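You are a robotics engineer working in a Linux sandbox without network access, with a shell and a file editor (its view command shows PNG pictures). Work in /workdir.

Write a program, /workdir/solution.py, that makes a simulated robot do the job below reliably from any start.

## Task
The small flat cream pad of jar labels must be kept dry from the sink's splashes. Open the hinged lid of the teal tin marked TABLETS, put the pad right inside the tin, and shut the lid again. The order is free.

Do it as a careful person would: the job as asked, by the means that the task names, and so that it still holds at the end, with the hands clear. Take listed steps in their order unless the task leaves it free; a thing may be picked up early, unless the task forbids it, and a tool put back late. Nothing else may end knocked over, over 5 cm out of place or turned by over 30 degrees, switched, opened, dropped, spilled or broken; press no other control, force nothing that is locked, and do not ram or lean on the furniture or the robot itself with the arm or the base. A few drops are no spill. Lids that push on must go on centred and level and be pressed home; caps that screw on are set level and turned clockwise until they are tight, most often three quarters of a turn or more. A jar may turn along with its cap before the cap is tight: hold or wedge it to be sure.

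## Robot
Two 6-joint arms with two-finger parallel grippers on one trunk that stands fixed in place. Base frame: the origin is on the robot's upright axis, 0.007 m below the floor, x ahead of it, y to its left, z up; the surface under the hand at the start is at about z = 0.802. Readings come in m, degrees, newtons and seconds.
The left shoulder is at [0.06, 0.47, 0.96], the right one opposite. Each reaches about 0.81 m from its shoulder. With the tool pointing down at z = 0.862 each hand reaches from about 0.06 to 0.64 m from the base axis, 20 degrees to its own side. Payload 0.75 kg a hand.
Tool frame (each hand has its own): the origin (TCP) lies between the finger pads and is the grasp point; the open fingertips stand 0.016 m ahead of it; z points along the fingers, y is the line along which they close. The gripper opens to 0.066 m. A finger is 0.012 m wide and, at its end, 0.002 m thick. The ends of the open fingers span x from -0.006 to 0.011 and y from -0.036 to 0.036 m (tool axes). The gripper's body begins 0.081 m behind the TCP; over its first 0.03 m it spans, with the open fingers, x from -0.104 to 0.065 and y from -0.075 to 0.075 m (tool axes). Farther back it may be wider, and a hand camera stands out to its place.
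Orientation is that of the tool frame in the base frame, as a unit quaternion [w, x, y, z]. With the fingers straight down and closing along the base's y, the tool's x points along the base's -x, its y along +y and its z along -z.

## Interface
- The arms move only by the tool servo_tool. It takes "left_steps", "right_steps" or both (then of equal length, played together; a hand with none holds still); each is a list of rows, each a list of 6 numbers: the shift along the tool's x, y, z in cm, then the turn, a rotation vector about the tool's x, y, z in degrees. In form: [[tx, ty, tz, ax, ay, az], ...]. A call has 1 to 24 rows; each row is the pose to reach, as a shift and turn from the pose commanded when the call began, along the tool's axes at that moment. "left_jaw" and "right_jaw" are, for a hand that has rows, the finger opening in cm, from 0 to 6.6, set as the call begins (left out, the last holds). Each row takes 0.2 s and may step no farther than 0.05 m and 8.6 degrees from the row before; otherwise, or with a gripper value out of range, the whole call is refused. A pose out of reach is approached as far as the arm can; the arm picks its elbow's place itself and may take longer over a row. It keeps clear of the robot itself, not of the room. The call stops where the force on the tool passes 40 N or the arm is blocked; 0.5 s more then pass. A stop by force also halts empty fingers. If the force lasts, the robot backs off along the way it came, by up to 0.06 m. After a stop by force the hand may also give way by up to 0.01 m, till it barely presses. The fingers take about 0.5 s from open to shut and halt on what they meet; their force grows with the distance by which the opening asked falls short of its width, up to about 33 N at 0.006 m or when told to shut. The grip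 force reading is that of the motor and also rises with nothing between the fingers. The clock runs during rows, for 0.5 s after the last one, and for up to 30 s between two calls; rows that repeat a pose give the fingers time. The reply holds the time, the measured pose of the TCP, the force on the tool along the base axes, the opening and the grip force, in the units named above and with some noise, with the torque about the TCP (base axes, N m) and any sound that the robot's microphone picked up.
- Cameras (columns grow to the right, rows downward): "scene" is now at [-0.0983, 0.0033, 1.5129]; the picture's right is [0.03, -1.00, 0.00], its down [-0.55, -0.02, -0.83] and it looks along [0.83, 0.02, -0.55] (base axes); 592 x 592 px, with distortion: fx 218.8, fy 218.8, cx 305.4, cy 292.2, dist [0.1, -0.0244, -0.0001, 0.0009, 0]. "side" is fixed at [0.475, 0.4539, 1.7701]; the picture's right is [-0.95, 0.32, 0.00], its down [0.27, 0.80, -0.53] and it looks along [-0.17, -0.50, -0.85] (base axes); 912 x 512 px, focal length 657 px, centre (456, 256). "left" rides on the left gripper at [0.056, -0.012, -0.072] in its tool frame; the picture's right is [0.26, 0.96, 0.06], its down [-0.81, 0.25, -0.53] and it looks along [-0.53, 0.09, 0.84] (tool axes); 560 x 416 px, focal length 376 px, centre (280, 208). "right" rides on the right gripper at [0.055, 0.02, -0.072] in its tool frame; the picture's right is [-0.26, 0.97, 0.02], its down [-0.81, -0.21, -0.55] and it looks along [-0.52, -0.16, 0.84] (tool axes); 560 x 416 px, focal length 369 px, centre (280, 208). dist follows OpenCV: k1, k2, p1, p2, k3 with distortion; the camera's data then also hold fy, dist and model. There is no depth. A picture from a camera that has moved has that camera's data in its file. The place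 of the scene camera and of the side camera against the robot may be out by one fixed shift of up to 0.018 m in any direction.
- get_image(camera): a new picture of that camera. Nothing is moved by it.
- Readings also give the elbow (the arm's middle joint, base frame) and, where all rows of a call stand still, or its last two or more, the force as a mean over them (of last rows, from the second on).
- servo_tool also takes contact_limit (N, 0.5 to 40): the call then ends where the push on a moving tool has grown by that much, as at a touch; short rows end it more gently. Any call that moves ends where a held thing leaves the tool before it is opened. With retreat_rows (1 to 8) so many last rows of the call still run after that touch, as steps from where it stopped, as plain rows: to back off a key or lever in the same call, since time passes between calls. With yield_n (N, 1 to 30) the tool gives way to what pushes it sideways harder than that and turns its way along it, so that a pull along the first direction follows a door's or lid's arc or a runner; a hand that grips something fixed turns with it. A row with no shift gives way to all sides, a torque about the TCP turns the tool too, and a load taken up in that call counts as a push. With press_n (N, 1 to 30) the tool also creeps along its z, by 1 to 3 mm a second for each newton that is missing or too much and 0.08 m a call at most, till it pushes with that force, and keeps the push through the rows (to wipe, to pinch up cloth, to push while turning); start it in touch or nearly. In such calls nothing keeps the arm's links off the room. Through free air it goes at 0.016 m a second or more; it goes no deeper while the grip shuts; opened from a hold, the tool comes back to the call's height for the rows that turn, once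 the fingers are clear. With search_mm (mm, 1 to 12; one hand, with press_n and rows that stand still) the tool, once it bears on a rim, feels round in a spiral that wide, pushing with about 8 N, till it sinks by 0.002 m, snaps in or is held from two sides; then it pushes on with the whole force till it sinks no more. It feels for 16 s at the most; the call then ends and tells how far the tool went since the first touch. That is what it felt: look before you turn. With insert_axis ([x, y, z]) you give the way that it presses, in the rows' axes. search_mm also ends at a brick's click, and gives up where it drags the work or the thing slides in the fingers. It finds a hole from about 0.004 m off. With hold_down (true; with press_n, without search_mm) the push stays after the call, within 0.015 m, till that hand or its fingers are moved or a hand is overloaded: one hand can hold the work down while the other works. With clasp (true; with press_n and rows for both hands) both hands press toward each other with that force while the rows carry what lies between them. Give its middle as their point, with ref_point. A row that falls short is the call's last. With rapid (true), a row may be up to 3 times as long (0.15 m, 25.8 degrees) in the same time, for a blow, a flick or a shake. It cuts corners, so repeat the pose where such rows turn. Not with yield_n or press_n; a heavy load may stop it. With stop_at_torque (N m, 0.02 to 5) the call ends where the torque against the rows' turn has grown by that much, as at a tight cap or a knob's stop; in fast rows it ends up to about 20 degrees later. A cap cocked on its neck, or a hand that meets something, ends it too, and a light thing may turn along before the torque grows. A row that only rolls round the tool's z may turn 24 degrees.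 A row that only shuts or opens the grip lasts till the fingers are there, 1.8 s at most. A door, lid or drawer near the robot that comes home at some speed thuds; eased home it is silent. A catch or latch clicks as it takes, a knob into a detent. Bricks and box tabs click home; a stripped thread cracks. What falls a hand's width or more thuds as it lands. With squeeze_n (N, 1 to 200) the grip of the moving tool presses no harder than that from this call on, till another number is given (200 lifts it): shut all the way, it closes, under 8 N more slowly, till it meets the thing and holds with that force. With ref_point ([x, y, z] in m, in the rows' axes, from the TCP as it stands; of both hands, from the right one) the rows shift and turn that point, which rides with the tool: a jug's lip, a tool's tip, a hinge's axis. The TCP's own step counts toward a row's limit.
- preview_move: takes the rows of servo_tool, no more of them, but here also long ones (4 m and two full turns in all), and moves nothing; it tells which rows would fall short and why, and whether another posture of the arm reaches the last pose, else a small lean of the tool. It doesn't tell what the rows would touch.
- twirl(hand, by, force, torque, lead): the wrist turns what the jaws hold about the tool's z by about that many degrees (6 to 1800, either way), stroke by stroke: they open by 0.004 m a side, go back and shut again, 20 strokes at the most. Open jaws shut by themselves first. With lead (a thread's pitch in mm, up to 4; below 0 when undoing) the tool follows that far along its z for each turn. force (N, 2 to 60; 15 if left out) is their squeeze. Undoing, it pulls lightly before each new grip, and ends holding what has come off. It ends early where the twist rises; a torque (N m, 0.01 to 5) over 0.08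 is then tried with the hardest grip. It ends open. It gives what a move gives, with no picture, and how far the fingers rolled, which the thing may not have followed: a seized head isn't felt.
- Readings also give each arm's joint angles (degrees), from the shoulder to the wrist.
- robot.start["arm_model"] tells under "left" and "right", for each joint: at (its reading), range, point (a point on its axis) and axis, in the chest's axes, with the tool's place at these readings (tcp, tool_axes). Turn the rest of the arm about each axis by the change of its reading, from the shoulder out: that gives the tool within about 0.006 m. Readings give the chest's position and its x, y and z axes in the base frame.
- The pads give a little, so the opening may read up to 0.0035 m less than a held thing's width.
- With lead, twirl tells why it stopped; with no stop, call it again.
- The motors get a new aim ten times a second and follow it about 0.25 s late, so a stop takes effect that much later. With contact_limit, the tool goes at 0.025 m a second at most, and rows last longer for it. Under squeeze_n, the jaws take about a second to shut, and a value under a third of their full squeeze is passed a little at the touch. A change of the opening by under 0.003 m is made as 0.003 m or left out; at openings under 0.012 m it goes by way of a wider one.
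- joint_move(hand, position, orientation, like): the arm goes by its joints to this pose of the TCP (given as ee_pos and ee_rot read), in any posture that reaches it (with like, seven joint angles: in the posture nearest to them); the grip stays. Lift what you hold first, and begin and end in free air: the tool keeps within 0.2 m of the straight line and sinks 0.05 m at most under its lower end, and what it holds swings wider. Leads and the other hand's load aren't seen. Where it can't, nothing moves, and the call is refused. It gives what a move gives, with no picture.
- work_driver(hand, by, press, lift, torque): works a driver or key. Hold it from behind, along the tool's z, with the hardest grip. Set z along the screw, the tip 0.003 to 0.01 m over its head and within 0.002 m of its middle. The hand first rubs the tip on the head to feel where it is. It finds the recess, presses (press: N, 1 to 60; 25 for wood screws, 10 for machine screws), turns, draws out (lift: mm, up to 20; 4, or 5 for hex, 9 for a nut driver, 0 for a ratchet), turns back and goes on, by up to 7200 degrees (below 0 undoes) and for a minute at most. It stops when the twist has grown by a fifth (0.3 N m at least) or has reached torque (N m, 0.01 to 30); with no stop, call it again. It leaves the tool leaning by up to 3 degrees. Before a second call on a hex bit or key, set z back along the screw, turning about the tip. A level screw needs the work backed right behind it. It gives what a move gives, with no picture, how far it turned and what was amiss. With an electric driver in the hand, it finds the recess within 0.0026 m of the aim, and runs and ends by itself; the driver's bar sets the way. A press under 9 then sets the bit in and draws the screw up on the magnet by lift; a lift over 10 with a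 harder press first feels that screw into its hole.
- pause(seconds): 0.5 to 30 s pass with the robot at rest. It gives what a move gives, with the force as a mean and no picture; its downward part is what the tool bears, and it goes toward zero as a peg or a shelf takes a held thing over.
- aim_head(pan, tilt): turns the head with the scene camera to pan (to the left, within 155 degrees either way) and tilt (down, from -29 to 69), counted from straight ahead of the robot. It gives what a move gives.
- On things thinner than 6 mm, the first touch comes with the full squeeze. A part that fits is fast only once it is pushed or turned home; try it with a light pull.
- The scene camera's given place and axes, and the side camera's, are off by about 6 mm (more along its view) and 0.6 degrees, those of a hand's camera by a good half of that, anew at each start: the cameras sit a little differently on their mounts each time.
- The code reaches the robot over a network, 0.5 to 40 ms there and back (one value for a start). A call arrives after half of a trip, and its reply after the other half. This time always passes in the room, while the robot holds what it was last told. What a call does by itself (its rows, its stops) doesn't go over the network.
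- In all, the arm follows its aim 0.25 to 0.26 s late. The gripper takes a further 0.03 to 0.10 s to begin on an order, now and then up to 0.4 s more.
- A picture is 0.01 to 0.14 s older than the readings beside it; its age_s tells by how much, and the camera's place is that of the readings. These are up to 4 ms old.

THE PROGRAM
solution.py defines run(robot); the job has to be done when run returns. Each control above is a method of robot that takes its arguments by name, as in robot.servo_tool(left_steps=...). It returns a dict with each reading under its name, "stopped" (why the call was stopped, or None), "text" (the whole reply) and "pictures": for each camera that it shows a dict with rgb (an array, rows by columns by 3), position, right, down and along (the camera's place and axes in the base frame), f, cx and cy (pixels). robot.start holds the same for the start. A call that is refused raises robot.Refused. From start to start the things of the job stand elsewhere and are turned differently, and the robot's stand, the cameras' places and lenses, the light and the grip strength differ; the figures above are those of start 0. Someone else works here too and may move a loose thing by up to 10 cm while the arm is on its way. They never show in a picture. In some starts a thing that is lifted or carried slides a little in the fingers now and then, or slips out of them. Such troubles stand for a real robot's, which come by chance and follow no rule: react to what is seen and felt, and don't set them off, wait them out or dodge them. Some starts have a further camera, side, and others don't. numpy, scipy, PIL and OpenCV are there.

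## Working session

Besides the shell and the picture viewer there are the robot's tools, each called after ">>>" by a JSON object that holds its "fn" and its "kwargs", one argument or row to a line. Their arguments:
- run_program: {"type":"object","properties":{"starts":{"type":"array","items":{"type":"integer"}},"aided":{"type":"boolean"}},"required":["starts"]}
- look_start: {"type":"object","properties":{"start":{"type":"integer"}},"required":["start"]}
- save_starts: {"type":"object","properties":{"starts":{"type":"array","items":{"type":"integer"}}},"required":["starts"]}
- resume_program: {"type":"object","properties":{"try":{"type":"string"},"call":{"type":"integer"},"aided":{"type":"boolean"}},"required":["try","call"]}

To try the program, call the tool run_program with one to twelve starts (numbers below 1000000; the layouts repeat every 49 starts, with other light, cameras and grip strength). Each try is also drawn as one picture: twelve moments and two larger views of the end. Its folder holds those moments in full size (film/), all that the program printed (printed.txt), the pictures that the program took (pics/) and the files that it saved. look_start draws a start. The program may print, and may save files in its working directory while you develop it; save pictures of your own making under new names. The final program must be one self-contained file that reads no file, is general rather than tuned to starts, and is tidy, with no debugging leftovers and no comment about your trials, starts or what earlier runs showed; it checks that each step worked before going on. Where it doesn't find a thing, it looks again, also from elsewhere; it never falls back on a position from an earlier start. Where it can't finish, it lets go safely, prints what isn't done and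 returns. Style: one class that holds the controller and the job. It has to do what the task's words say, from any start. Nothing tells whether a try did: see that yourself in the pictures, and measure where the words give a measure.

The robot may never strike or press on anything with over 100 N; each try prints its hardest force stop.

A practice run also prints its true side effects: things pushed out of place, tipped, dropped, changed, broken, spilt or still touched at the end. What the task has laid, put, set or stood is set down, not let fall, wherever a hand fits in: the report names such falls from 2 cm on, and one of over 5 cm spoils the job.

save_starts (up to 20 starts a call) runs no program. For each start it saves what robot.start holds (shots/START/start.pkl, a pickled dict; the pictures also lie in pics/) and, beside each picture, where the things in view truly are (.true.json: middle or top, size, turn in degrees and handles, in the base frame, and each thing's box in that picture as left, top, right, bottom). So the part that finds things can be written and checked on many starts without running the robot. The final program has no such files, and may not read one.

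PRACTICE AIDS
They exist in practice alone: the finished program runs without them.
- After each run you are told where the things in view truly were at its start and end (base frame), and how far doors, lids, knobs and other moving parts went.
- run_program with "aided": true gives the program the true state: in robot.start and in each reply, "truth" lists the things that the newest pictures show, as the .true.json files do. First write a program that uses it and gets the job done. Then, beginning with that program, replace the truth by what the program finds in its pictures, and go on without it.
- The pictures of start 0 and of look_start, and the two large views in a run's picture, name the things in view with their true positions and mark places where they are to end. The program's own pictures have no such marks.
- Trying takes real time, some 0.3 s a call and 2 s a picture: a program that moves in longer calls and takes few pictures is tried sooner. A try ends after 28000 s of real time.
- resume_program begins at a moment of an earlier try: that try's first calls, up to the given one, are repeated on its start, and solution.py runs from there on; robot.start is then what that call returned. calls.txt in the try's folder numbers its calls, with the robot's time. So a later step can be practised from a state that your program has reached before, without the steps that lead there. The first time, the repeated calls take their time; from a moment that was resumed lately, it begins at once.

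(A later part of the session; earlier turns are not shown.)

```bash
cd /workdir && wc -l src/*.py && cat mk.sh off.sh /tmp/sub.py /tmp/h.py; cat src/f_pad.py
```

```text
  302 src/a_head.py
  166 src/b_arm.py
  371 src/c_vision.py
  143 src/d_plan.py
  306 src/e_lid.py
  181 src/f_pad.py
  114 src/g_job.py
 1583 total
#!/bin/sh
cd /workdir && cat src/[a-z]_*.py tools/dev.py $1 > solution.py && python3 -m py_compile solution.py
#!/bin/sh
cd /workdir && cat src/[a-z]_*.py tools/dev.py tools/expbase.py tools/offbase.py $1 > /tmp/t_$$.py && shift && OMP_NUM_THREADS=1 OPENBLAS_NUM_THREADS=1 python3 /tmp/t_$$.py "$@"
def sub(f,a,b):
    s=open(f).read(); assert s.count(a)==1,(f,a,s.count(a)); open(f,'w').write(s.replace(a,b))
A,B,C,D,E,F,G=['/workdir/src/%s.py'%n for n in 'a_head b_arm c_vision d_plan e_lid f_pad g_job'.split()]
for s in sys.argv[1:]:
    job=from_truth(int(s.rstrip('m'))); job.joints=home; t0=time.time(); out=[]
    job.x[LID]=max(job.x[LID],6*DEG)
    if 'm' in s: job.x[PLACE['pad']]=[.608,.1,-104*DEG]; job.x[LID]=98*DEG
    job.note=lambda w,*a:out.extend(a); job.move_tin=lambda p:job.suppose('tin',job.frame('fryer')@p)
    job.slide=lambda:out.append([round(1e3*job.plan_slide(h,job.open_spot())[0]) for h in HANDS])
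    f=placing(np.linalg.inv(job.frame('fryer'))@job.frame('tin'))[2]
    job.arrange()
    print(s,'front %.0f'%(f/DEG),*out,'%.0fs'%(time.time()-t0),flush=True) if len(out[0])>1 else print(s,out[0],end=' ')

    # ---------------------------------------------------------------- the pad

    @staticmethod
    def grasping(p):
        """Tools, in the pad's frame, that take it across its width."""
        flip, tilt, along = columns(p[..., :3])
        return shift(along) @ standing(pointing(0, tilt, np.pi * (flip > 0)))

    @staticmethod
    def above(tool, way):
        """Tools drawn back from the pad: first upward, then also along their fingers."""
        back = 0.55 * np.maximum(way - 0.01, 0)
        return shift(z=way - back) @ tool @ shift(z=-back)

    def laying(self, p):
        """Frames of the pad just above the tablets."""
        x, y, yaw, pitch, roll, hover = columns(p[..., 3:])
        pad = turn(2, yaw) @ turn(1, pitch) @ turn(0, roll)
        height = np.maximum(0.002 - lowest(carry(pad, PAD_CORNERS))[..., 2], 0.013 * hover)
        return self.frame("tin") @ shift(x, y, TABLETS_TOP + height) @ pad

    def carrying(self, hand, p):
        """Tools that carry the pad in a straight line, just high enough to pass the tin's rim."""
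        ends = []
        for pad in (self.frame("pad"), self.laying(p)):
            lift = self.x[COUNTER] + CARRYING_HEIGHT - lowest(carry(pad, PAD_CORNERS))[..., 2]
            ends.append(shift(z=np.maximum(lift, 0.01)) @ pad @ self.grasping(p))
        tools = forward(hand, np.linspace(*inverse(hand, np.array(ends)), 7, axis=-2))
        tools[..., :3, 3] = np.linspace(*ends, 7, axis=-3)[..., :3, 3]
        underside = lowest(carry(tools @ np.linalg.inv(self.grasping(p[..., None, :])), PAD_CORNERS))[..., 2]
        return shift(z=np.maximum(self.x[COUNTER] + CARRYING_HEIGHT - underside, 0)) @ tools

    def plan_transfer(self, hand, lid):
        """A grasp and a place in the tin."""
        def rate(p):
            grasp, place, way = self.grasping(p[:, None]), self.laying(p[:, None]), self.carrying(hand, p)
            tools = [self.above(self.frame("pad") @ grasp, np.array([0.05, 0.01])), way,
                     shift(z=np.array([0.02, 0])) @ place @ grasp]
            q = inverse(hand, np.concatenate(tools, 1))
            pads = carry(way @ np.linalg.inv(grasp), PAD_BALLS[:, :3]), PAD_BALLS[:, 3]
            free = clearance(pads, self.tin_lid(lid) + self.room()[3:6]).min(1)
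            corners = np.abs(carry(np.linalg.inv(self.frame("tin")) @ place, PAD_CORNERS))[..., :2]
            inside = ([TIN_DEPTH / 2, TIN_WIDTH / 2] - corners).min((1, 2, 3)) - TIN_WALL
            fall = place[:, 0, 2, 3] - self.x[COUNTER] - TABLETS_TOP
            return (self.margin(hand, q, JAW_OPEN, self.tin_walls() + self.tin_lid(lid), wanted=0.008)
                    + 0.5 * self.comfort(q) + 2 * np.minimum(free - 0.008, 0)
                    + np.minimum(inside - 0.008, 0) + 0.1 * np.minimum(inside - 0.016, 0)
                    - 0.1 * fall + 2 * np.minimum(0.016 - fall, 0) - 0.002 * p[:, 1] ** 4 - 6 * p[:, 2] ** 2)

        return self.best(rate, -TRANSFER_RANGE, TRANSFER_RANGE, 4000)

    def check_grip(self, hand):
        if abs(self.jaw(hand) - PAD_SIZE[1]) > 0.004:
            raise Trouble("the pad isn't between the fingers")

    def pick(self, hand, p):
        """Grip the pad where it lies."""
        def tool(way):
            return self.above(self.frame("pad") @ self.grasping(p), way)

        self.inspect(hand, "pad", inverse(hand, tool(0)))
        self.travel(hand, inverse(hand, tool(0.05)))
        self.look(hand, "pad")
        self.line(hand, tool(0.014))
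        self.look(hand, "pad")
        self.settle(hand, tool(0.009), 0.0015)
        self.line(hand, tool(-0.005 if self.x[POISE][0] > PAD_SIZE[2] else -0.002), 0.005, free=False)
        self.probe('down', {hand: tool(0)})  # DEV
        self.grip(hand, 0, 6, squeeze_n=SQUEEZE)

    def bring(self, hand, p):
        """Carry the gripped pad down into the tin, or back to where it lay if something is in the way."""
        start, goal, way = self.tool(hand), self.laying(p) @ self.grasping(p), self.carrying(hand, p)
        self.check_grip(hand)
        done = (self.line(hand, way[0], 0.02) and self.drive({hand: inverse(hand, way[1:])}, 0.025)
                and self.line(hand, goal, free=False))
        self.probe('lay', {hand: goal})  # DEV
        self.check_grip(hand)
        if not done or self.tool(hand)[2, 3] > goal[2, 3] + 0.01:
            for tool in (*way[distance(way, self.tool(hand))[0].argmin()::-1], start):
                self.withdraw({hand: tool})
            raise Trouble("something is in the pad's way")

    def transfer(self):
        """Put the pad into the open tin."""
        hand, p = self.choose(lambda hand: self.plan_transfer(hand, self.x[LID]), "put the pad into the tin")
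        self.park(OTHER[hand])
        self.inspect(hand, "tin", inverse(hand, self.laying(p) @ self.grasping(p)))
        self.pick(hand, p)
        try:
            self.bring(hand, p)
        finally:
            self.grip(hand, JAW_LOOSE, 2, squeeze_n=200)
            self.withdraw({hand: shift(z=0.045) @ self.tool(hand)})
            self.grip(hand, JAW_OPEN, 1)
        self.suppose("pad", self.laying(np.r_[p[:6], 0, 0, 0]))
        self.inspect(hand, "tin")
        self.inspect(hand, "pad")
        self.check_pad()
        if not self.pad_inside:
            raise Trouble("the pad isn't right inside the tin")

    def check_pad(self):
        """With both just seen, tell whether all of the pad is in the open tin and under its rim."""
        corners = carry(np.linalg.inv(self.frame("tin")) @ self.frame("pad"), PAD_CORNERS)
        self.pad_inside = self.lid_up() and bool((np.abs(corners) < BODY_CORNERS.max(0) + [0.002, 0.002, 0]).all())
        self.note('inside', self.pad_inside, np.round(np.abs(corners).max(0) * 1000))  # DEV

    def sliding(self, p, goal):
        """Tools whose half-open fingertips stand on the pad as it slides to a frame."""
        along, across, heading, tilt = columns(p[..., None, :])
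        x, y = columns(PAD_SIZE[:2] / 2 - 0.009 - JAW_SLIDING / 2 * np.abs(turn(2, heading)[..., :2, 1]))
        pads = shift(*np.linspace(0, (goal - self.frame("pad"))[:2, 3], 6).T) @ self.frame("pad")
        return pads @ shift(along * x, across * y, PAD_SIZE[2]) @ standing(pointing(heading, tilt))

    def open_spot(self):
        """The frame that the pad can best be slid to: off the tin, the fryer and the counter's edges."""
        pad = np.linalg.inv(self.frame("fryer")) @ self.frame("pad")
        spots = grid(range(-200, -139, 20), range(-160, 121, 20), (0,), 0)[:, :2]
        x, y = columns(np.linspace(pad[:2, 3], spots, 7)[1:])
        pads = self.frame("fryer") @ shift(x, y) @ turn(2, placing(pad)[2])
        free = clearance((carry(pads, PAD_BALLS[:, :3]), PAD_BALLS[:, 3]), self.tin_body())
        score = 30 * free.min(0, initial=0) + 3 * np.minimum(free[-1], 0.07) - np.abs(spots - PAD_SPOT).sum(1)
        return pads[-1, score.argmax()]

    def plan_slide(self, hand, goal):
        def rate(p):
            tools = self.sliding(p, goal)[:, [0, *range(6), 5]]
            q = inverse(hand, self.above(tools, np.array([0.04] + [0] * 6 + [0.04])))
            return (self.margin(hand, q, JAW_SLIDING, self.tin(), wanted=0.005) + 0.3 * self.comfort(q)
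                    - 0.001 * (p[:, :2] ** 2).sum(1) - 0.01 * p[:, 3] ** 4)

        return self.best(rate, [-1, -1, -np.pi, -0.65], [1, 1, np.pi, 0.75], 800)

    def slide(self):
        """Slide the pad into the open with two fingertips on its top."""
        def tools():
            return self.sliding(p, goal)

        goal = self.open_spot()
        hand, p = self.choose(lambda hand: self.plan_slide(hand, goal), "slide the pad")
        self.park(OTHER[hand])
        self.inspect(hand, "pad", inverse(hand, tools()[0]))
        self.grip(hand, JAW_SLIDING)
        self.travel(hand, inverse(hand, self.above(tools()[0], 0.04)))
        self.look(hand, "pad")
        self.settle(hand, shift(z=0.006) @ tools()[0], 0.002)
        path = [q + deflection(q, FINGERTIP * UP, -SLIDING_FORCE * UP) for q in inverse(hand, tools())]
        self.drive({hand: path[:1] * 2 + path}, 0.006, free=False)
        self.probe('slid', {hand: tools()[-1]})  # DEV
        self.suppose("pad", goal)
        for way in (0.01, 0.03):
            self.withdraw({hand: self.above(self.tool(hand), way)})
        self.grip(hand, JAW_OPEN)
        self.inspect(hand, "pad")

    def prospect(self, place, slid):
        """How good the pad's way would be with the tin at a place on the counter, and with the pad slid or not."""
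        estimate = self.x.copy(), self.P.copy()
        self.suppose("tin", self.frame("fryer") @ place)
        if slid:
            self.suppose("pad", self.open_spot())
        score = max(self.plan_transfer(hand, self.widest())[0] for hand in HANDS)
        self.x, self.P = estimate
        return score

    def arrange(self):
        """If the pad has no good way into the tin, turn the tin towards it, slide it into the open, or both."""
        here = np.linalg.inv(self.frame("fryer")) @ self.frame("tin")
        places = sorted(shift(*TURNING_SPOT) @ turn(2, FACINGS), key=lambda place: distance(place, here)[1])
        options, scores = list(product([here] + places, (False, True))), []
        for effort, option in enumerate(options):
            scores.append(self.prospect(*option) - 0.001 * effort)
            if max(scores) > -0.01 - 0.0015 * effort:
                break
        place, slid = options[np.argmax(scores)]
        self.note('arrange', [round(1e3 * s) for s in scores], round(placing(place)[2] / DEG), slid)  # DEV
        self.move_tin(place)
        if slid:
            self.slide()
```

```bash
cd /workdir && cat src/a_head.py src/b_arm.py
```

```text
"""Open the TABLETS tin, lay the pad of jar labels in it and shut the lid.

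Lengths are in metres and angles in radians. Frames are 4 x 4 matrices in the
base frame; the helpers work on whole arrays of them.
"""
from contextlib import suppress
from itertools import product

import cv2
import numpy as np
from scipy.spatial.transform import Rotation

DEG = np.pi / 180
HANDS = ("left", "right")
SIDE = {"left": 1, "right": -1}
OTHER = {"left": "right", "right": "left"}
UP = np.array([0.0, 0.0, 1.0])

UPPER_ARM, FOREARM, HAND_LENGTH, ARM_CRANK = 0.30594, 0.3, 0.1998, 11.31 * DEG
JOINT_LOW = np.array([-100, -60, 36, -168, 15, -168]) * DEG
JOINT_HIGH = np.array([100, 78, 160, 168, 122, 168]) * DEG
JOINT_DRIFT = np.array([0.6, 0.7, 0.8, 1.2, 1.2, 1.5]) * DEG
JOINT_STIFFNESS = np.array([185, 230, 380, 42, 150, 15])
JAW_OPEN, JAW_LOOSE, JAW_SLIDING, FINGERTIP = 0.066, 0.062, 0.032, 0.016
SQUEEZE, CLAMP_FORCE, SLIDING_FORCE = 12, 9, 12

TIN_DEPTH, TIN_WIDTH, TIN_HEIGHT, TIN_WALL = 0.110, 0.150, 0.050, 0.003
HINGE = (-0.057, 0.0, 0.051)
LID_EDGE, TAB_END, TAB_WIDTH, LID_THICKNESS = 0.113, 0.126, 0.030, 0.005
TAB_OVERHANG = HINGE[0] + TAB_END - TIN_DEPTH / 2
LID_RESTING, LID_AJAR, LID_OPEN = 1.3 * DEG, 2.5 * DEG, 98 * DEG
TABLETS_TOP, CLAMP_HEIGHT, CARRYING_HEIGHT = 0.019, 0.040, 0.062
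PAD_SIZE = np.array([0.080, 0.055, 0.006])
TRANSFER_RANGE = np.array([1, 1.0, 0.028, 0.02, 0.04, np.pi, 0.42, 0.5, 1])
# The bounds of the counter, the sink, the tap, the fryer and its handles, from between its dials.
ROOM = [((-0.6, -2, -1), (1, 1, 0)),
        ((-0.36, -2, 0), (0.3, -0.255, 0.03)),
        ((-0.04, -0.86, 0), (0.3, -0.47, 0.5)),
        ((-0.022, -0.185, 0), (0.28, 0.185, 0.305)),
        ((-0.087, -0.101, 0.04), (0, -0.074, 0.14)),
        ((-0.087, 0.074, 0.04), (0, 0.101, 0.14))]
# What may stand between a camera and the tin: the sink's rim and the fryer's handles.
SCREENS = [((-0.29, -0.3, 0), (-0.03, -0.266, 0.029)), *ROOM[4:]]
# Where the tin has room to turn, and where it stands before the sink's rim.
TURNING_SPOT, RIM_SPOT = (-0.19, -0.15), (-0.19, -0.209)
# Where the pad is easy to take, and the ways for the tin to face so that its lid isn't in the pad's way.
PAD_SPOT, FACINGS = (-0.18, 0.08), np.array([50, 100, 160]) * DEG
TRUNK = (-0.4, -0.3, 0), (0.05, 0.3, 1.7)

# Places in the vector of estimates: joint offsets, camera mounts, the counter's
# height, the lid's angle, each thing's x, y and yaw, and the pad's height, pitch and roll.
OFFSETS = {"left": slice(0, 6), "right": slice(6, 12)}
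MOUNT = {"left": slice(12, 18), "right": slice(18, 24), "scene": slice(24, 30)}
COUNTER, LID = 30, 31
PLACE = {"tin": slice(32, 35), "pad": slice(35, 38), "fryer": slice(38, 41)}
POISE, UNKNOWNS = slice(41, 44), 44
FLAT, TILTED = (0.0001, 0.001, 0.001), (0.004, 0.08, 0.08)


def columns(array):
    """An array split along its last axis."""
    return np.moveaxis(array, -1, 0)


def turn(axis, angle):
    """Frames turned about the x, y or z axis (0, 1, 2)."""
    angle = np.asarray(angle, float)
    i, j = (axis + 1) % 3, (axis + 2) % 3
    frame = np.tile(np.eye(4), angle.shape + (1, 1))
    frame[..., i, i] = frame[..., j, j] = np.cos(angle)
    frame[..., j, i], frame[..., i, j] = np.sin(angle), -np.sin(angle)
    return frame


def shift(x=0.0, y=0.0, z=0.0):
    """Frames shifted by x, y and z."""
    offset = np.stack(np.broadcast_arrays(x, y, z), -1)
    frame = np.tile(np.eye(4), offset.shape[:-1] + (1, 1))
    frame[..., :3, 3] = offset
    return frame


def carry(frame, points):
    """Points given in a frame, in that frame's parent."""
    return points @ np.swapaxes(frame[..., :3, :3], -1, -2) + frame[..., None, :3, 3]


def distance(a, b):
    """The shift and the angle between frames."""
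    trace = (a[..., :3, :3] * b[..., :3, :3]).sum((-1, -2))
    return (np.linalg.norm(a[..., :3, 3] - b[..., :3, 3], axis=-1),
            np.arccos(np.clip((trace - 1) / 2, -1, 1)))


def placing(frame):
    """The x, y and yaw of frames."""
    return frame[..., 0, 3], frame[..., 1, 3], np.arctan2(frame[..., 1, 0], frame[..., 0, 0])


def pointing(heading, tilt, roll=0.0):
    """A tool that points down, tilted towards a heading and rolled about itself."""
    return turn(2, heading) @ turn(1, np.pi - tilt) @ turn(2, roll)


def shoulder(hand):
    return np.array([0.06, 0.47 * SIDE[hand], 0.96])


def forearm(hand, q):
    """The frame at the wrist, with z along the forearm."""
    return (shift(*shoulder(hand)) @ turn(2, q[..., 0]) @ turn(1, q[..., 1])
            @ shift(z=UPPER_ARM) @ turn(1, q[..., 2]) @ shift(z=FOREARM))


def forward(hand, q):
    """The tool's frame at these joint angles."""
    return (forearm(hand, q) @ turn(2, q[..., 3]) @ turn(1, q[..., 4])
            @ turn(2, q[..., 5]) @ shift(z=HAND_LENGTH))


def inverse(hand, tool):
    """The joint angles for a tool frame; out of reach, the elbow comes out straight."""
    x, y, z = columns(tool[..., :3, 3] - tool[..., :3, 2] * HAND_LENGTH - shoulder(hand))
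    cosine = (x * x + y * y + z * z - UPPER_ARM ** 2 - FOREARM ** 2) / (2 * UPPER_ARM * FOREARM)
    elbow = np.arccos(np.clip(cosine, -1, 1))
    lean = (np.arctan2(np.hypot(x, y), z)
            - np.arctan2(FOREARM * np.sin(elbow), UPPER_ARM + FOREARM * np.cos(elbow)))
    waist = np.arctan2(y, x)
    m = turn(1, -lean - elbow) @ turn(2, -waist) @ tool
    return np.stack([waist, lean, elbow, np.arctan2(m[..., 1, 2], m[..., 0, 2]),
                     np.arccos(np.clip(m[..., 2, 2], -1, 1)),
                     np.arctan2(m[..., 2, 1], -m[..., 2, 0])], -1)


def home(hand):
    """Joint angles that keep an arm clear of the counter and out of the head's view of it."""
    return inverse(hand, shift(0.25, 0.45 * SIDE[hand], 1.16) @ pointing(0, 0))


def deflection(q, point, force):
    """How far the joints' aim must lead them for a point of the tool to exert a force."""
    places = carry(forward("left", q + 1e-5 * np.eye(7, 6)), point[None])[:, 0]
    return (places[:6] - places[6]) @ force / 1e-5 / JOINT_STIFFNESS


def subdivide(path, step, angle):
    """A joint path of one or both arms with rows added, so that the tools' steps keep within the limits."""
    rows = [path[0]]
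    for a, b in zip(path, path[1:]):
        fine = forward("left", np.linspace(a, b, 13))
        moved, turned = distance(fine[:-1], fine[1:])
        count = 12 * max(moved.max() / step, turned.max() / angle, np.abs(b - a).max() / 18 / angle)
        rows.extend(np.linspace(a, b, int(count) + 2)[1:])
    return np.array(rows)


def slab(x0, x1, y, levels, radius=0.0):
    """The corners of a rounded block; levels are pairs of a height and an inset."""
    angle = np.linspace(0, np.pi / 2, 4 if radius > 0.003 else 2)
    return np.array([[cx + sx * (radius - inset) * np.cos(a),
                      sy * (y - radius + (radius - inset) * np.sin(a)), z]
                     for z, inset in levels for cx, sx in ((x0 + radius, -1), (x1 - radius, 1))
                     for sy in (-1, 1) for a in (angle if radius else [0])])


BODY_CORNERS = slab(-TIN_DEPTH / 2, TIN_DEPTH / 2, TIN_WIDTH / 2,
                    [(0, 0.002), (0.002, 0), (TIN_HEIGHT, 0)], 0.007)
LID_CORNERS = slab(0.001, LID_EDGE, TIN_WIDTH / 2 + 0.001,
                   [(-0.0005, 0.0015), (0.001, 0), (0.0038, 0), (0.0053, 0.0015)], 0.002)
TAB_CORNERS = slab(LID_EDGE - 0.001, TAB_END, TAB_WIDTH / 2,
                   [(0.001, 0.001), (0.002, 0), (0.0035, 0), (0.0045, 0.001)], 0.0015)
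LABEL_CORNERS = slab(TIN_DEPTH / 2, TIN_DEPTH / 2 + 0.0007, 0.060, [(0.008, 0), (0.034, 0)])
ROD_CORNERS = slab(-0.002, 0.0015, 0.045, [(-0.0015, 0.001), (-0.0005, 0), (0.001, 0), (0.002, 0.001)], 0.001)
COUNTER_CORNERS = slab(-0.274, 0.33, 0.228, [(-0.03, 0), (0, 0)]) - [0, 0.034, 0]
FRYER_CORNERS = np.vstack([slab(-0.021, 0.28, 0.185, [(0, 0), (0.2, 0)], 0.015),
                           slab(0.019, 0.28, 0.185, [(0.292, 0), (0.305, 0.012)], 0.015)])
PAD_CORNERS = slab(-PAD_SIZE[0] / 2, PAD_SIZE[0] / 2, PAD_SIZE[1] / 2, [(0, 0), (PAD_SIZE[2], 0)])
# A finger's cross-sections at its tip, in its middle and at its root; y counts from its pad.
FINGER = np.array([[[-1.6, 0.4, 16], [-1.5, 1.0, 16], [8.4, 2.0, 16], [8.4, 0.5, 16]],
                   [[-14.5, 3.9, -20], [-12, 17, -20], [15.5, 17.8, -20], [18.5, 2.7, -20]],
                   [[-31, 6, -66], [-28, 29, -66], [28, 29, -66], [31, 6, -66]]]) / 1000
FINGER_PAD = np.linspace(*np.linspace(FINGER[:2, 0], FINGER[:2, 3], 5, axis=1), 48).reshape(-1, 3)


def fingers(jaw, sections=3):
    """The corners of both fingers in the tool's frame."""
    corners = FINGER[:sections].reshape(-1, 3) + [0, jaw / 2, 0]
    return [corners, corners * [1, -1, 1]]


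def lowest(points, axis=2):
    """The point that lies least far along an axis."""
    return np.take_along_axis(points, points[..., axis].argmin(-1)[..., None, None], -2)[..., 0, :]


def mirrored(points, side):
    """A finger's points on the tool's positive or negative side."""
    return points * np.stack(np.broadcast_arrays(1, side, 1), -1)[..., None, :]


def standing(tool):
    """Tools shifted so that the fingertips' lowest corners lie either side of the origin."""
    return shift(*columns(-lowest(carry(tool, FINGER[0] * [1, 0, 1])))) @ tool


def grid(xs, ys, zs, radius):
    """Balls (x, y, z, radius) on a grid given in millimetres."""
    return np.array([[x, y, z, radius] for x in xs for y in ys for z in zs]) / 1000


def finger_balls():
    """Points all over one finger, closer together towards its tip."""
    heights = np.array([16, 13, 10, 6, 2, -3, -9, -16, -24, -33, -43, -54, -66]) / 1000
    corners = np.array([[[np.interp(z, FINGER[::-1, 0, 2], FINGER[::-1, corner, axis])
                          for axis in range(3)] for corner in range(4)] for z in heights])
    middles = (corners + np.roll(corners, 1, 1))[:, 1::2] / 2
    points = np.concatenate([corners, middles], 1).reshape(-1, 3)
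    return np.c_[points, 0.06 * (0.006 - points[:, 2]).clip(0)]


FINGER_BALLS = finger_balls()
HAND_BALLS = np.vstack([
    grid((-17, 5, 27), (-67, -45, -22, 0, 22, 45, 67), (-89, -112), 15),
    grid((0,), (-20, 20), (-62,), 20),
    grid((-96, -76, -56, -38), (-14, 14), (-94, -114, -134), 15),
    grid((-60, -30), (0,), (-150,), 26),
    grid((54,), (-14, 20), (-78, -96), 21),
    grid((0,), (0,), (-135, -165, -200), 44)])
FOREARM_BALLS = grid((0,), (0,), range(-40, -301, -40), 42)
PAD_BALLS = grid((-36, -18, 18, 36), (-23, 0, 23), (3,), 6)


def arm_balls(hand, q, jaw):
    """The centres and radii of balls that cover the fingers, the hand and the forearm."""
    finger = FINGER_BALLS + [0, jaw / 2, 0, 0]
    balls = np.vstack([finger, finger * [1, -1, 1, 1], HAND_BALLS])
    return (np.concatenate([carry(forward(hand, q), balls[:, :3]),
                            carry(forearm(hand, q), FOREARM_BALLS[:, :3])], -2),
            np.r_[balls[:, 3], FOREARM_BALLS[:, 3]])


def block(frame, low, high):
    """A box with these bounds in a frame, as its own frame and half its size."""
    low, high = np.array(low), np.array(high)
    return frame @ shift(*(low + high) / 2), (high - low) / 2


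def box_corners(box):
    return carry(box[0], slab(-1, 1, 1, [(-1, 0), (1, 0)]) * box[1])


def gap(points, box):
    """The distance of points from a box, negative inside it."""
    into, half = np.float32(np.linalg.inv(box[0]))[..., :3, :], np.float32(box[1])
    local = into[..., :3] @ np.swapaxes(np.float32(points), -1, -2) + into[..., 3:]
    outside = np.abs(local) - half[:, None]
    return np.sqrt((np.maximum(outside, 0) ** 2).sum(-2)) + np.minimum(outside.max(-2), 0)


def clearance(balls, boxes):
    """The least distance between balls and boxes."""
    centres, radii = map(np.float32, balls)
    return np.min([(gap(centres, box) - radii).min(-1) for box in boxes], 0)


def apart(balls, others):
    """The least distance between two sets of balls, from every other one of them."""
    (a, radii), (b, other_radii) = ((np.float32(c[..., ::2, :]), r[::2]) for c, r in (balls, others))
    squares = (a ** 2).sum(-1)[..., None] + (b ** 2).sum(-1) - 2 * a @ b.T
    return ((np.sqrt(squares.clip(0)) - np.float32(other_radii)).min(-1) - radii).min(-1)


def under_lid(points):
    """How far points in the lid's frame lie within the outline of the lid and its tab."""
    x, y = points[..., 0], np.abs(points[..., 1])
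    return np.maximum(np.minimum(LID_EDGE - x, TIN_WIDTH / 2 - y), np.minimum(TAB_END - x, TAB_WIDTH / 2 - y))


def ease(q):
    """How far joint angles are within their limits."""
    return np.minimum(q - JOINT_LOW, JOINT_HIGH - q).min(-1)


def forgotten(doubt, index, spread):
    """A covariance in which some unknowns are known only to the given spread."""
    doubt, index = doubt.copy(), np.r_[index]
    doubt[index] = doubt[:, index] = 0
    doubt[index, index] = np.square(spread)
    return doubt


def sample(image, pixels):
    """An image's values at fractional pixels; NaN outside it."""
    grid = pixels.reshape(len(pixels), -1, 2).astype(np.float32)
    values = cv2.remap(image, grid, None, cv2.INTER_LINEAR, borderValue=(np.nan,) * 4)
    return values.reshape(pixels.shape[:-1] + image.shape[2:])


class Trouble(Exception):
    """A step didn't work."""


class LabelsIntoTin:
    """The arms' controller, the estimate of the scene and the job."""

    def __init__(self, robot):
        self.robot = robot
        self.reading = robot.start
        self.random = np.random.default_rng(0)
        self.seen = set()
        self.tin_place = None
        self.front_votes = 0
        self.stiff = self.released = self.pad_inside = self.shut = False
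        self.dbg = {}  # DEV
        self.pushing = {}

        self.x = np.zeros(UNKNOWNS)
        spread = np.full(UNKNOWNS, 0.01)
        for hand in HANDS:
            spread[OFFSETS[hand]] = np.array([1.2, 1.2, 1.5, 2, 2, 3.5]) * DEG
            spread[MOUNT[hand]] = [0.004] * 3 + [0.35 * DEG] * 3
        spread[MOUNT["scene"]] = [0.008] * 3 + [0.6 * DEG] * 3
        self.x[COUNTER] = 0.91
        self.P = np.diag(spread ** 2)

        self.bracket = {hand: np.linalg.inv(self.read_tool(hand))
                        @ self.camera_frame(robot.start["pictures"][hand]) for hand in HANDS}
        self.lead = {hand: np.zeros(6) for hand in HANDS}
        self.friction = {hand: np.ones(6) for hand in HANDS}
        self.friction_doubt = {hand: np.tile(np.diag([DEG ** 2, 0.1]), (6, 1, 1)) for hand in HANDS}
        self.command = {hand: self.read_joints(hand) - self.dead_band(self.read_joints(hand))[0]
                        for hand in HANDS}

    # ---------------------------------------------------------------- arms

    def read_tool(self, hand):
        """The tool's frame as the motors read it."""
        angles = np.delete(self.reading[f"{hand}_joint angles"], 2) * DEG
        angles[[0, 3, 5]] *= -SIDE[hand]
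        tool = forward(hand, angles + [0, ARM_CRANK, -ARM_CRANK, 0, 0, 0])
        tool[:3, 3] = self.reading[f"{hand}_ee_pos"]
        return tool

    def read_joints(self, hand):
        return inverse(hand, self.read_tool(hand))

    def joints(self, hand):
        """Where the joints truly are, as far as the cameras have shown."""
        return self.read_joints(hand) + self.x[OFFSETS[hand]]

    def tool(self, hand):
        return forward(hand, self.joints(hand))

    def jaw(self, hand):
        return self.reading[f"{hand}_gripper_width"]

    @staticmethod
    def dead_band(q):
        """How far each joint sags off its command, and half the play that friction leaves it."""
        reach = UPPER_ARM * np.sin(q[1]) + FOREARM * np.sin(q[1] + q[2])
        return (np.array([0, 4.8 * (reach - 0.22), 0, 0, 0, 0]) * DEG,
                np.array([0.15, 0.2 + 2.1 * reach, 0.45, 0.3, 0.12, 0.12]) * DEG)

    def learn_friction(self, hand, travel):
        """Correct each joint's believed command and friction by where a free move ended."""
        q = self.read_joints(hand)
        sag, play = self.dead_band(q)
        lag = play * self.lead[hand]
        surprise = q - (self.command[hand] + sag - self.friction[hand] * lag)
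        change = np.zeros((6, 2))
        for j, doubt in enumerate(self.friction_doubt[hand]):
            doubt[0, 0] += DEG ** 2 * (0.002 + min(travel, 0.5))
            slope = np.array([1, -lag[j]])
            noise = 0.07 * DEG + 2 * play[j] * (abs(self.lead[hand][j]) < 1)
            gain = doubt @ slope / (slope @ doubt @ slope + noise ** 2)
            change[j] = gain * surprise[j]
            doubt -= np.outer(gain, slope @ doubt)
        self.command[hand] = self.command[hand] + change[:, 0]
        self.friction[hand] = np.clip(self.friction[hand] + change[:, 1], 0.3, 2)

    def lose_command(self, hand):
        """After the robot has changed its command by itself, take the measured pose for it."""
        self.command[hand] = self.read_joints(hand)
        self.lead[hand] = np.zeros(6)
        self.friction_doubt[hand][:, 0, 0] += (3 * DEG) ** 2
        self.pushing.pop(hand, None)

    def aim(self, hand):
        """Where a move begins: at the arm's pose or, while it pushes, at its last goal."""
        return self.pushing.get(hand, self.read_joints(hand)) + self.x[OFFSETS[hand]]

    def commands(self, hand, path, moving):
        """The commands that make up for the joints' sag, and for their friction if they are to move."""
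        path = path - self.x[OFFSETS[hand]]
        commands = [self.command[hand]]
        for before, q in zip(path, path[1:]):
            self.lead[hand] = moving * np.clip(self.lead[hand] + (q - before) / (0.04 * DEG), -1, 1)
            sag, play = self.dead_band(q)
            commands.append(q - sag + self.friction[hand] * play * self.lead[hand])
        return commands

    def drive(self, goals, step=0.035, free=True, steady=None, **options):
        """Move each hand named in goals through its true joint angles. False if the move was stopped."""
        starts = {hand: self.tool(hand) for hand in goals}
        path = subdivide(np.stack([[self.aim(hand), *goals[hand]] for hand in goals], 1),
                         step, min(6 * DEG, 250 * DEG * step))
        commands = np.stack([self.commands(hand, path[:, i], hand != steady) for i, hand in enumerate(goals)], 1)
        done = self.send(list(goals), subdivide(commands, 0.048, 8.3 * DEG)[1:], **options)

        for hand, start in starts.items():
            moved, turned = distance(start, self.tool(hand))
            travel = moved + 0.2 * turned
            self.loosen(OFFSETS[hand], JOINT_DRIFT * np.sqrt(min(travel + 0.01, 0.5)))
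            self.pushing.pop(hand, None)
            if done and free:
                self.learn_friction(hand, travel)
            elif done:
                self.pushing[hand] = goals[hand][-1] - self.x[OFFSETS[hand]]
        return done

    def send(self, hands, commands, jaws=None, **options):
        """Play joint commands (rows by hands) through servo_tool."""
        options.update({f"{hand}_jaw": round(100 * jaw, 2) for hand, jaw in (jaws or {}).items()})
        for first in range(0, len(commands), 24):
            for hand, chunk in zip(hands, np.swapaxes(commands[first:first + 24], 0, 1)):
                steps = np.linalg.inv(forward(hand, self.command[hand])) @ forward(hand, chunk)
                turns = Rotation.from_matrix(steps[:, :3, :3]).as_rotvec(degrees=True)
                options[f"{hand}_steps"] = np.c_[100 * steps[:, :3, 3], turns].tolist()
                self.command[hand] = chunk[-1]
            self.reading = self.robot.servo_tool(**options)
            if self.reading["stopped"]:
                for hand in hands:
                    self.lose_command(hand)
                return False
        return True

    def grip(self, hand, jaw, rows=3, **options):
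        """Set the fingers' opening with the arm at rest."""
        self.send([hand], np.tile(self.command[hand], (rows, 1, 1)), {hand: jaw}, **options)

    def straight(self, hand, goal):
        """The joint path that takes the tool straight to a frame."""
        start = forward(hand, self.aim(hand))
        count = int(distance(start, goal)[0] / 0.02) + 1
        tools = forward(hand, np.linspace(self.aim(hand), inverse(hand, goal), count + 1)[1:])
        tools[:, :3, 3] = np.linspace(start[:3, 3], goal[:3, 3], count + 1)[1:]
        return inverse(hand, tools)

    def line(self, hand, goal, step=0.01, **options):
        return self.drive({hand: self.straight(hand, goal)}, step, **options)

    def withdraw(self, goals):
        """Move tools straight off what they touch, also if that sets off a stop."""
        for _ in range(3):
            paths = {hand: self.straight(hand, goal) for hand, goal in goals.items()}
            rows = min(map(len, paths.values()))
            if self.drive({hand: path[-rows:] for hand, path in paths.items()}, 0.01):
                return
        raise Trouble("an arm is held up")

    def settle(self, hand, goal, tolerance=0.001):
        """Correct the tool's pose until it is on the goal; gives the distance left."""
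        for _ in range(4):
            moved, turned = distance(self.tool(hand), goal)
            if moved < tolerance and turned < 10 * tolerance or not self.line(hand, goal):
                break
        return distance(self.tool(hand), goal)[0]
```

```bash
cd /workdir && cat src/d_plan.py src/g_job.py
```

```text
    # ---------------------------------------------------------------- planning

    def room(self):
        """The counter, the sink, the space left to the tap, the fryer, its two handles and the trunk."""
        return [block(self.frame("fryer"), *bounds) for bounds in ROOM] + [block(np.eye(4), *TRUNK)]

    def loose_pad(self):
        """The pad, unless it is in the tin."""
        return [] if self.pad_inside else [block(self.frame("pad"), PAD_CORNERS.min(0), PAD_CORNERS.max(0))]

    def tin_body(self):
        return [block(self.frame("tin"), BODY_CORNERS.min(0), BODY_CORNERS.max(0))]

    def tin_walls(self):
        x, y = TIN_DEPTH / 2, TIN_WIDTH / 2
        return [block(self.frame("tin") @ turn(2, angle), low, (x, y, TIN_HEIGHT))
                for angle in (0, np.pi) for low in ((x - TIN_WALL, -y, 0), (-x, y - TIN_WALL, 0))]

    def tin_lid(self, angle):
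        """The lid and its tab at an angle."""
        return [block(self.lid_frame(angle), part.min(0), part.max(0)) for part in (LID_CORNERS, TAB_CORNERS)]

    def tin(self):
        return self.tin_body() + self.tin_lid(self.x[LID])

    def open_tin(self):
        return self.tin_walls() + self.tin_lid(self.x[LID])

    def space(self, hand, q, jaw, boxes, other=None):
        """How far an arm keeps from the room, the given boxes and the other arm."""
        balls = arm_balls(hand, q, jaw)
        others = arm_balls(OTHER[hand], home(OTHER[hand]) if other is None else other, JAW_OPEN)
        return np.minimum(clearance(balls, self.room() + boxes), apart(balls, others) - 0.015)

    def margin(self, hand, q, jaw, boxes, other=None, wanted=0.01):
        """What the worst of some poses (trials by poses) lacks of the wanted space or of the joints' range."""
        margin = 0.1 * ease(q).min(1) - 0.1 * (np.abs(np.diff(q, axis=1)) > np.pi / 2).any((1, 2))
        usable = margin > 0
        space = self.space(hand, q[usable], jaw, boxes, other)
        lack = np.minimum(space - wanted, 0) + 3 * np.clip(space - 0.002, -0.005, 0)
        margin[usable] = np.minimum(margin[usable] - 0.008, 0) + lack.min(1) + 0.2 * lack.mean(1)
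        margin[~usable] -= 0.07
        return margin

    @staticmethod
    def comfort(q):
        """A small bonus for a bent elbow and wrist, where the arm is stiffer and feels better."""
        return 0.005 * (np.minimum(q[..., 2] - 75 * DEG, 0) + 2 * np.minimum(q[..., 4] - 30 * DEG, 0)).min(1)

    def best(self, rate, low, high, count=1500, enough=np.inf):
        """The best rating in a range of parameters, and those parameters, by differential evolution."""
        trials = self.random.uniform(low, high, (count, len(low)))
        scores, rounds = rate(trials), 7 * len(low)
        for size in np.linspace(count / 30 + 20, 20, rounds).astype(int):
            order = np.argsort(-scores)[:size]
            trials, scores = trials[order], scores[order]
            if scores[0] > enough or scores[0] - scores[-1] < 1e-4:
                break
            leader, a, b = (trials[self.random.integers(top, size=size)] for top in (size // 6, size, size))
            step = self.random.uniform(0.4, 0.9, (size, 1)) * (leader - trials + a - b)
            children = (trials + step * (self.random.random(step.shape) < 0.85)).clip(low, high)
            rated = rate(children)
            trials, scores = np.where((rated > scores)[:, None], children, trials), np.maximum(rated, scores)
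        return scores.max(), trials[scores.argmax()]

    def choose(self, plan, task):
        """The hand that has the better plan for a task, and that plan; a hand that is out already is preferred."""
        plans = {hand: plan(hand) for hand in HANDS}
        hand = max(HANDS, key=lambda hand: plans[hand][0] - 0.0015 * self.parked(hand))
        self.note(task, hand, [round(1e3 * float(p[0])) for p in plans.values()], plans[hand][1:])  # DEV
        if plans[hand][0] < -0.025:
            raise Trouble(f"no hand can {task}")
        return hand, *plans[hand][1:]

    def parked(self, hand):
        return np.abs(self.joints(hand) - home(hand)).max() < 8 * DEG

    def park(self, hand):
        if not self.parked(hand):
            self.travel(hand, home(hand), 0.035)

    def route(self, hand, start, goal, wanted):
        """A short joint path that keeps clear of everything, by the wanted space where its ends allow it."""
        def space(q):
            return self.space(hand, q, self.jaw(hand), self.tin() + self.loose_pad(), self.joints(OTHER[hand]))

        def paths(p):
            path = start + (goal - start) * np.c_[0 * p[:, 0], p[:, :2], 0 * p[:, 0] + 1][..., None]
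            path[:, 1:3, :3] += p[:, 2:].reshape(-1, 2, 3)
            path[:, 1:3] = path[:, 1:3].clip(JOINT_LOW, JOINT_HIGH)
            return path

        def poses(path):
            return np.concatenate([np.linspace(path[:, i], path[:, i + 1], count, False, axis=1)
                                   for i, count in enumerate((7, 14, 7))], 1)

        def rate(p):
            q = poses(paths(p))
            tips = forward(hand, q)[..., :3, 3]
            way = np.linalg.norm(tips[:, :, None] - forward(hand, ends)[:, :3, 3], axis=-1)
            lack = (space(q) - np.minimum((at_ends + 0.2 * way).min(-1), wanted)).clip(None, 0)
            detour = np.linalg.norm(np.diff(tips, axis=1), axis=-1).sum(1) - way[:, 0, 1]
            return lack.min(1) + lack.mean(1) - 0.02 * detour

        ends = np.array([start, goal])
        at_ends, p = space(ends), np.r_[0.25, 0.75, np.zeros(6)]
        if rate(p[None])[0] < -0.003:
            p = self.best(rate, [0, 0.7] + [-0.4] * 6, [0.3, 1] + [0.4] * 6, 120, -0.003)[1]
        path = paths(p[None])
        if space(poses(path)).min() < min(0.004, at_ends.min() - 0.003):
            raise Trouble(f"the {hand} arm found no free way")
        return path[0, 1:]

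    def travel(self, hand, goal, wanted=0.025):
        """Take an arm through free air to joint angles."""
        if not self.drive({hand: self.route(hand, self.joints(hand), goal, wanted)}):
            raise Trouble(f"the {hand} arm was stopped on its way")

    def viewpoint(self, hand, thing, near):
        """Joint angles near the given ones at which the hand's camera sees all of a thing."""
        corners = np.vstack(self.parts(thing, None, self.x)[:2])
        middle = (corners.min(0) + corners.max(0)) / 2
        reach = 0.16 + np.linalg.norm(corners - middle, axis=1).max()
        screens = self.room()[3:] + self.open_tin()

        def joints(p):
            eyes = shift(*middle) @ pointing(*p.T[:3]) @ shift(z=-reach * p[:, 3]) @ turn(0, -10 * DEG)
            return inverse(hand, eyes @ np.linalg.inv(self.bracket[hand]))[:, None], eyes[:, None, :3, 3]

        def rate(p):
            q, eyes = joints(p)
            score = self.margin(hand, q, JAW_OPEN, self.tin(), self.joints(OTHER[hand]), 0.05)
            if thing == "pad":
                rays = np.linspace(corners[4:], eyes, 30, axis=2)
                score -= 0.05 * (clearance((rays, 0.003), screens) < 0).mean(1)
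            elif self.front_votes < 1:
                score += 0.03 * np.abs(np.cos(p[:, 0] - placing(self.frame("tin"))[2]) * np.sin(p[:, 1]))
            return score - 0.004 * np.linalg.norm(q[:, 0] - near, axis=1) - 0.01 * p[:, 3]

        steep = (0, 0.7) if thing == "pad" else (0.4, 1.05)
        p = self.best(rate, [-np.pi, steep[0], -np.pi, 1], [np.pi, steep[1], np.pi, 1.6], 600)[1]
        return joints(p[None])[0][0, 0].clip(JOINT_LOW, JOINT_HIGH)

    # ---------------------------------------------------------------- the job

    def prepare(self):
        """Learn how the hands' cameras sit from the fingers in their pictures, and clear the head's view."""
        for hand in HANDS:
            picture = self.robot.start["pictures"][hand]
            self.observe("fingers", dict(picture, camera=hand, joints=self.read_joints(hand), jaw=self.jaw(hand)), 0.4)
            self.line(hand, forward(hand, home(hand)), 0.035)

    def survey(self):
        """Find the things with the head's camera, then look at them more closely."""
        things = ["fryer", "tin"] + ["pad"] * (not self.pad_inside)
        for pan, tilt in ((5, 45), (25, 35), (-15, 55)):
            self.robot.aim_head(pan=pan, tilt=tilt)
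            view = self.take("scene")
            while things and self.locate(things[0], view):
                things.pop(0)
            if not things:
                break
        if "fryer" not in self.seen:
            raise Trouble("the counter wasn't found")
        self.seek("tin")
        if not self.pad_inside:
            self.seek("pad")
            self.check_pad()

    def seek(self, thing):
        """Look for a thing with the hands' cameras: where it was seen last, in the tin, all over the counter."""
        places = [self.frame(thing)] * (thing in self.seen)
        if thing == "pad" and self.lid_up():
            places.append(self.frame("tin") @ shift(z=TABLETS_TOP))
        for place in places + [self.frame("fryer") @ shift(-0.15, y) for y in (0.12, -0.02, -0.16)]:
            self.suppose(thing, place)
            hand = "left" if place[1, 3] > -0.04 else "right"
            self.park(OTHER[hand])
            with suppress(Trouble):
                return self.inspect(hand, thing)
        raise Trouble(f"the {thing} wasn't found")

    def caught(self):
        """Whether the catch holds the lid; once released, the lid may rest on it at a small angle."""
        self.released = self.x[LID] > (LID_RESTING if self.released else LID_AJAR)
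        return not self.released

    def unlatch(self):
        """Get the lid out of its catch. If the light tin tips instead, wedge it against the sink's rim for that."""
        if not self.stiff:
            self.stiff = True
            self.release_catch(12, 28)
            self.stiff = self.caught()
        for _ in range(2):
            if self.caught():
                self.move_tin(shift(*RIM_SPOT) @ turn(2, -np.pi / 2), 0.02, 8 * DEG)
                self.release_catch(22, 14)
        if self.caught():
            raise Trouble("the catch holds")

    def put_back(self):
        """Return the tin to where it stood, if it has left that place."""
        if self.tin_place is not None:
            self.move_tin(self.tin_place)

    def raise_lid(self):
        if self.caught():
            raise Trouble("the lid has gone back into its catch")
        self.repeat(lambda: self.swing(self.widest()), lambda: self.x[LID] > self.widest() - 8 * DEG,
                    "the lid doesn't stay open")

    def lower_lid(self):
        self.repeat(lambda: self.swing(4 * DEG), lambda: self.x[LID] < 18 * DEG, "the lid doesn't come down")

    def carry_on(self):
        """Do what is left of the job, going by where the pad and the lid are."""
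        if not self.pad_inside:
            if self.caught():
                self.unlatch()
                self.put_back()
            self.arrange()
            self.raise_lid()
            self.transfer()
        self.lower_lid()
        self.put_back()
        self.repeat(self.press_home, lambda: self.shut, "the lid doesn't go home")

    @staticmethod
    def repeat(step, worked, complaint, tries=3):
        for _ in range(tries):
            if not worked():
                step()
        if not worked():
            raise Trouble(complaint)

    def back_off(self):
        """Take both hands away, open."""
        for hand in HANDS * 3:
            with suppress(Trouble, self.robot.Refused):
                self.park(hand)
                if self.jaw(hand) < JAW_OPEN - 0.002:
                    self.grip(hand, JAW_OPEN, squeeze_n=200)

    def work(self):
        self.prepare()
        for _ in range(12):
            try:
                self.survey()
                self.carry_on()
            except (Trouble, self.robot.Refused) as trouble:
                print(f"Trouble: {trouble}.")
                self.note('TROUBLE', trouble)  # DEV
            self.back_off()
            if self.shut:
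                return
        print("Not done:", "the lid isn't shut." if self.pad_inside else "the pad isn't in the tin.")
```

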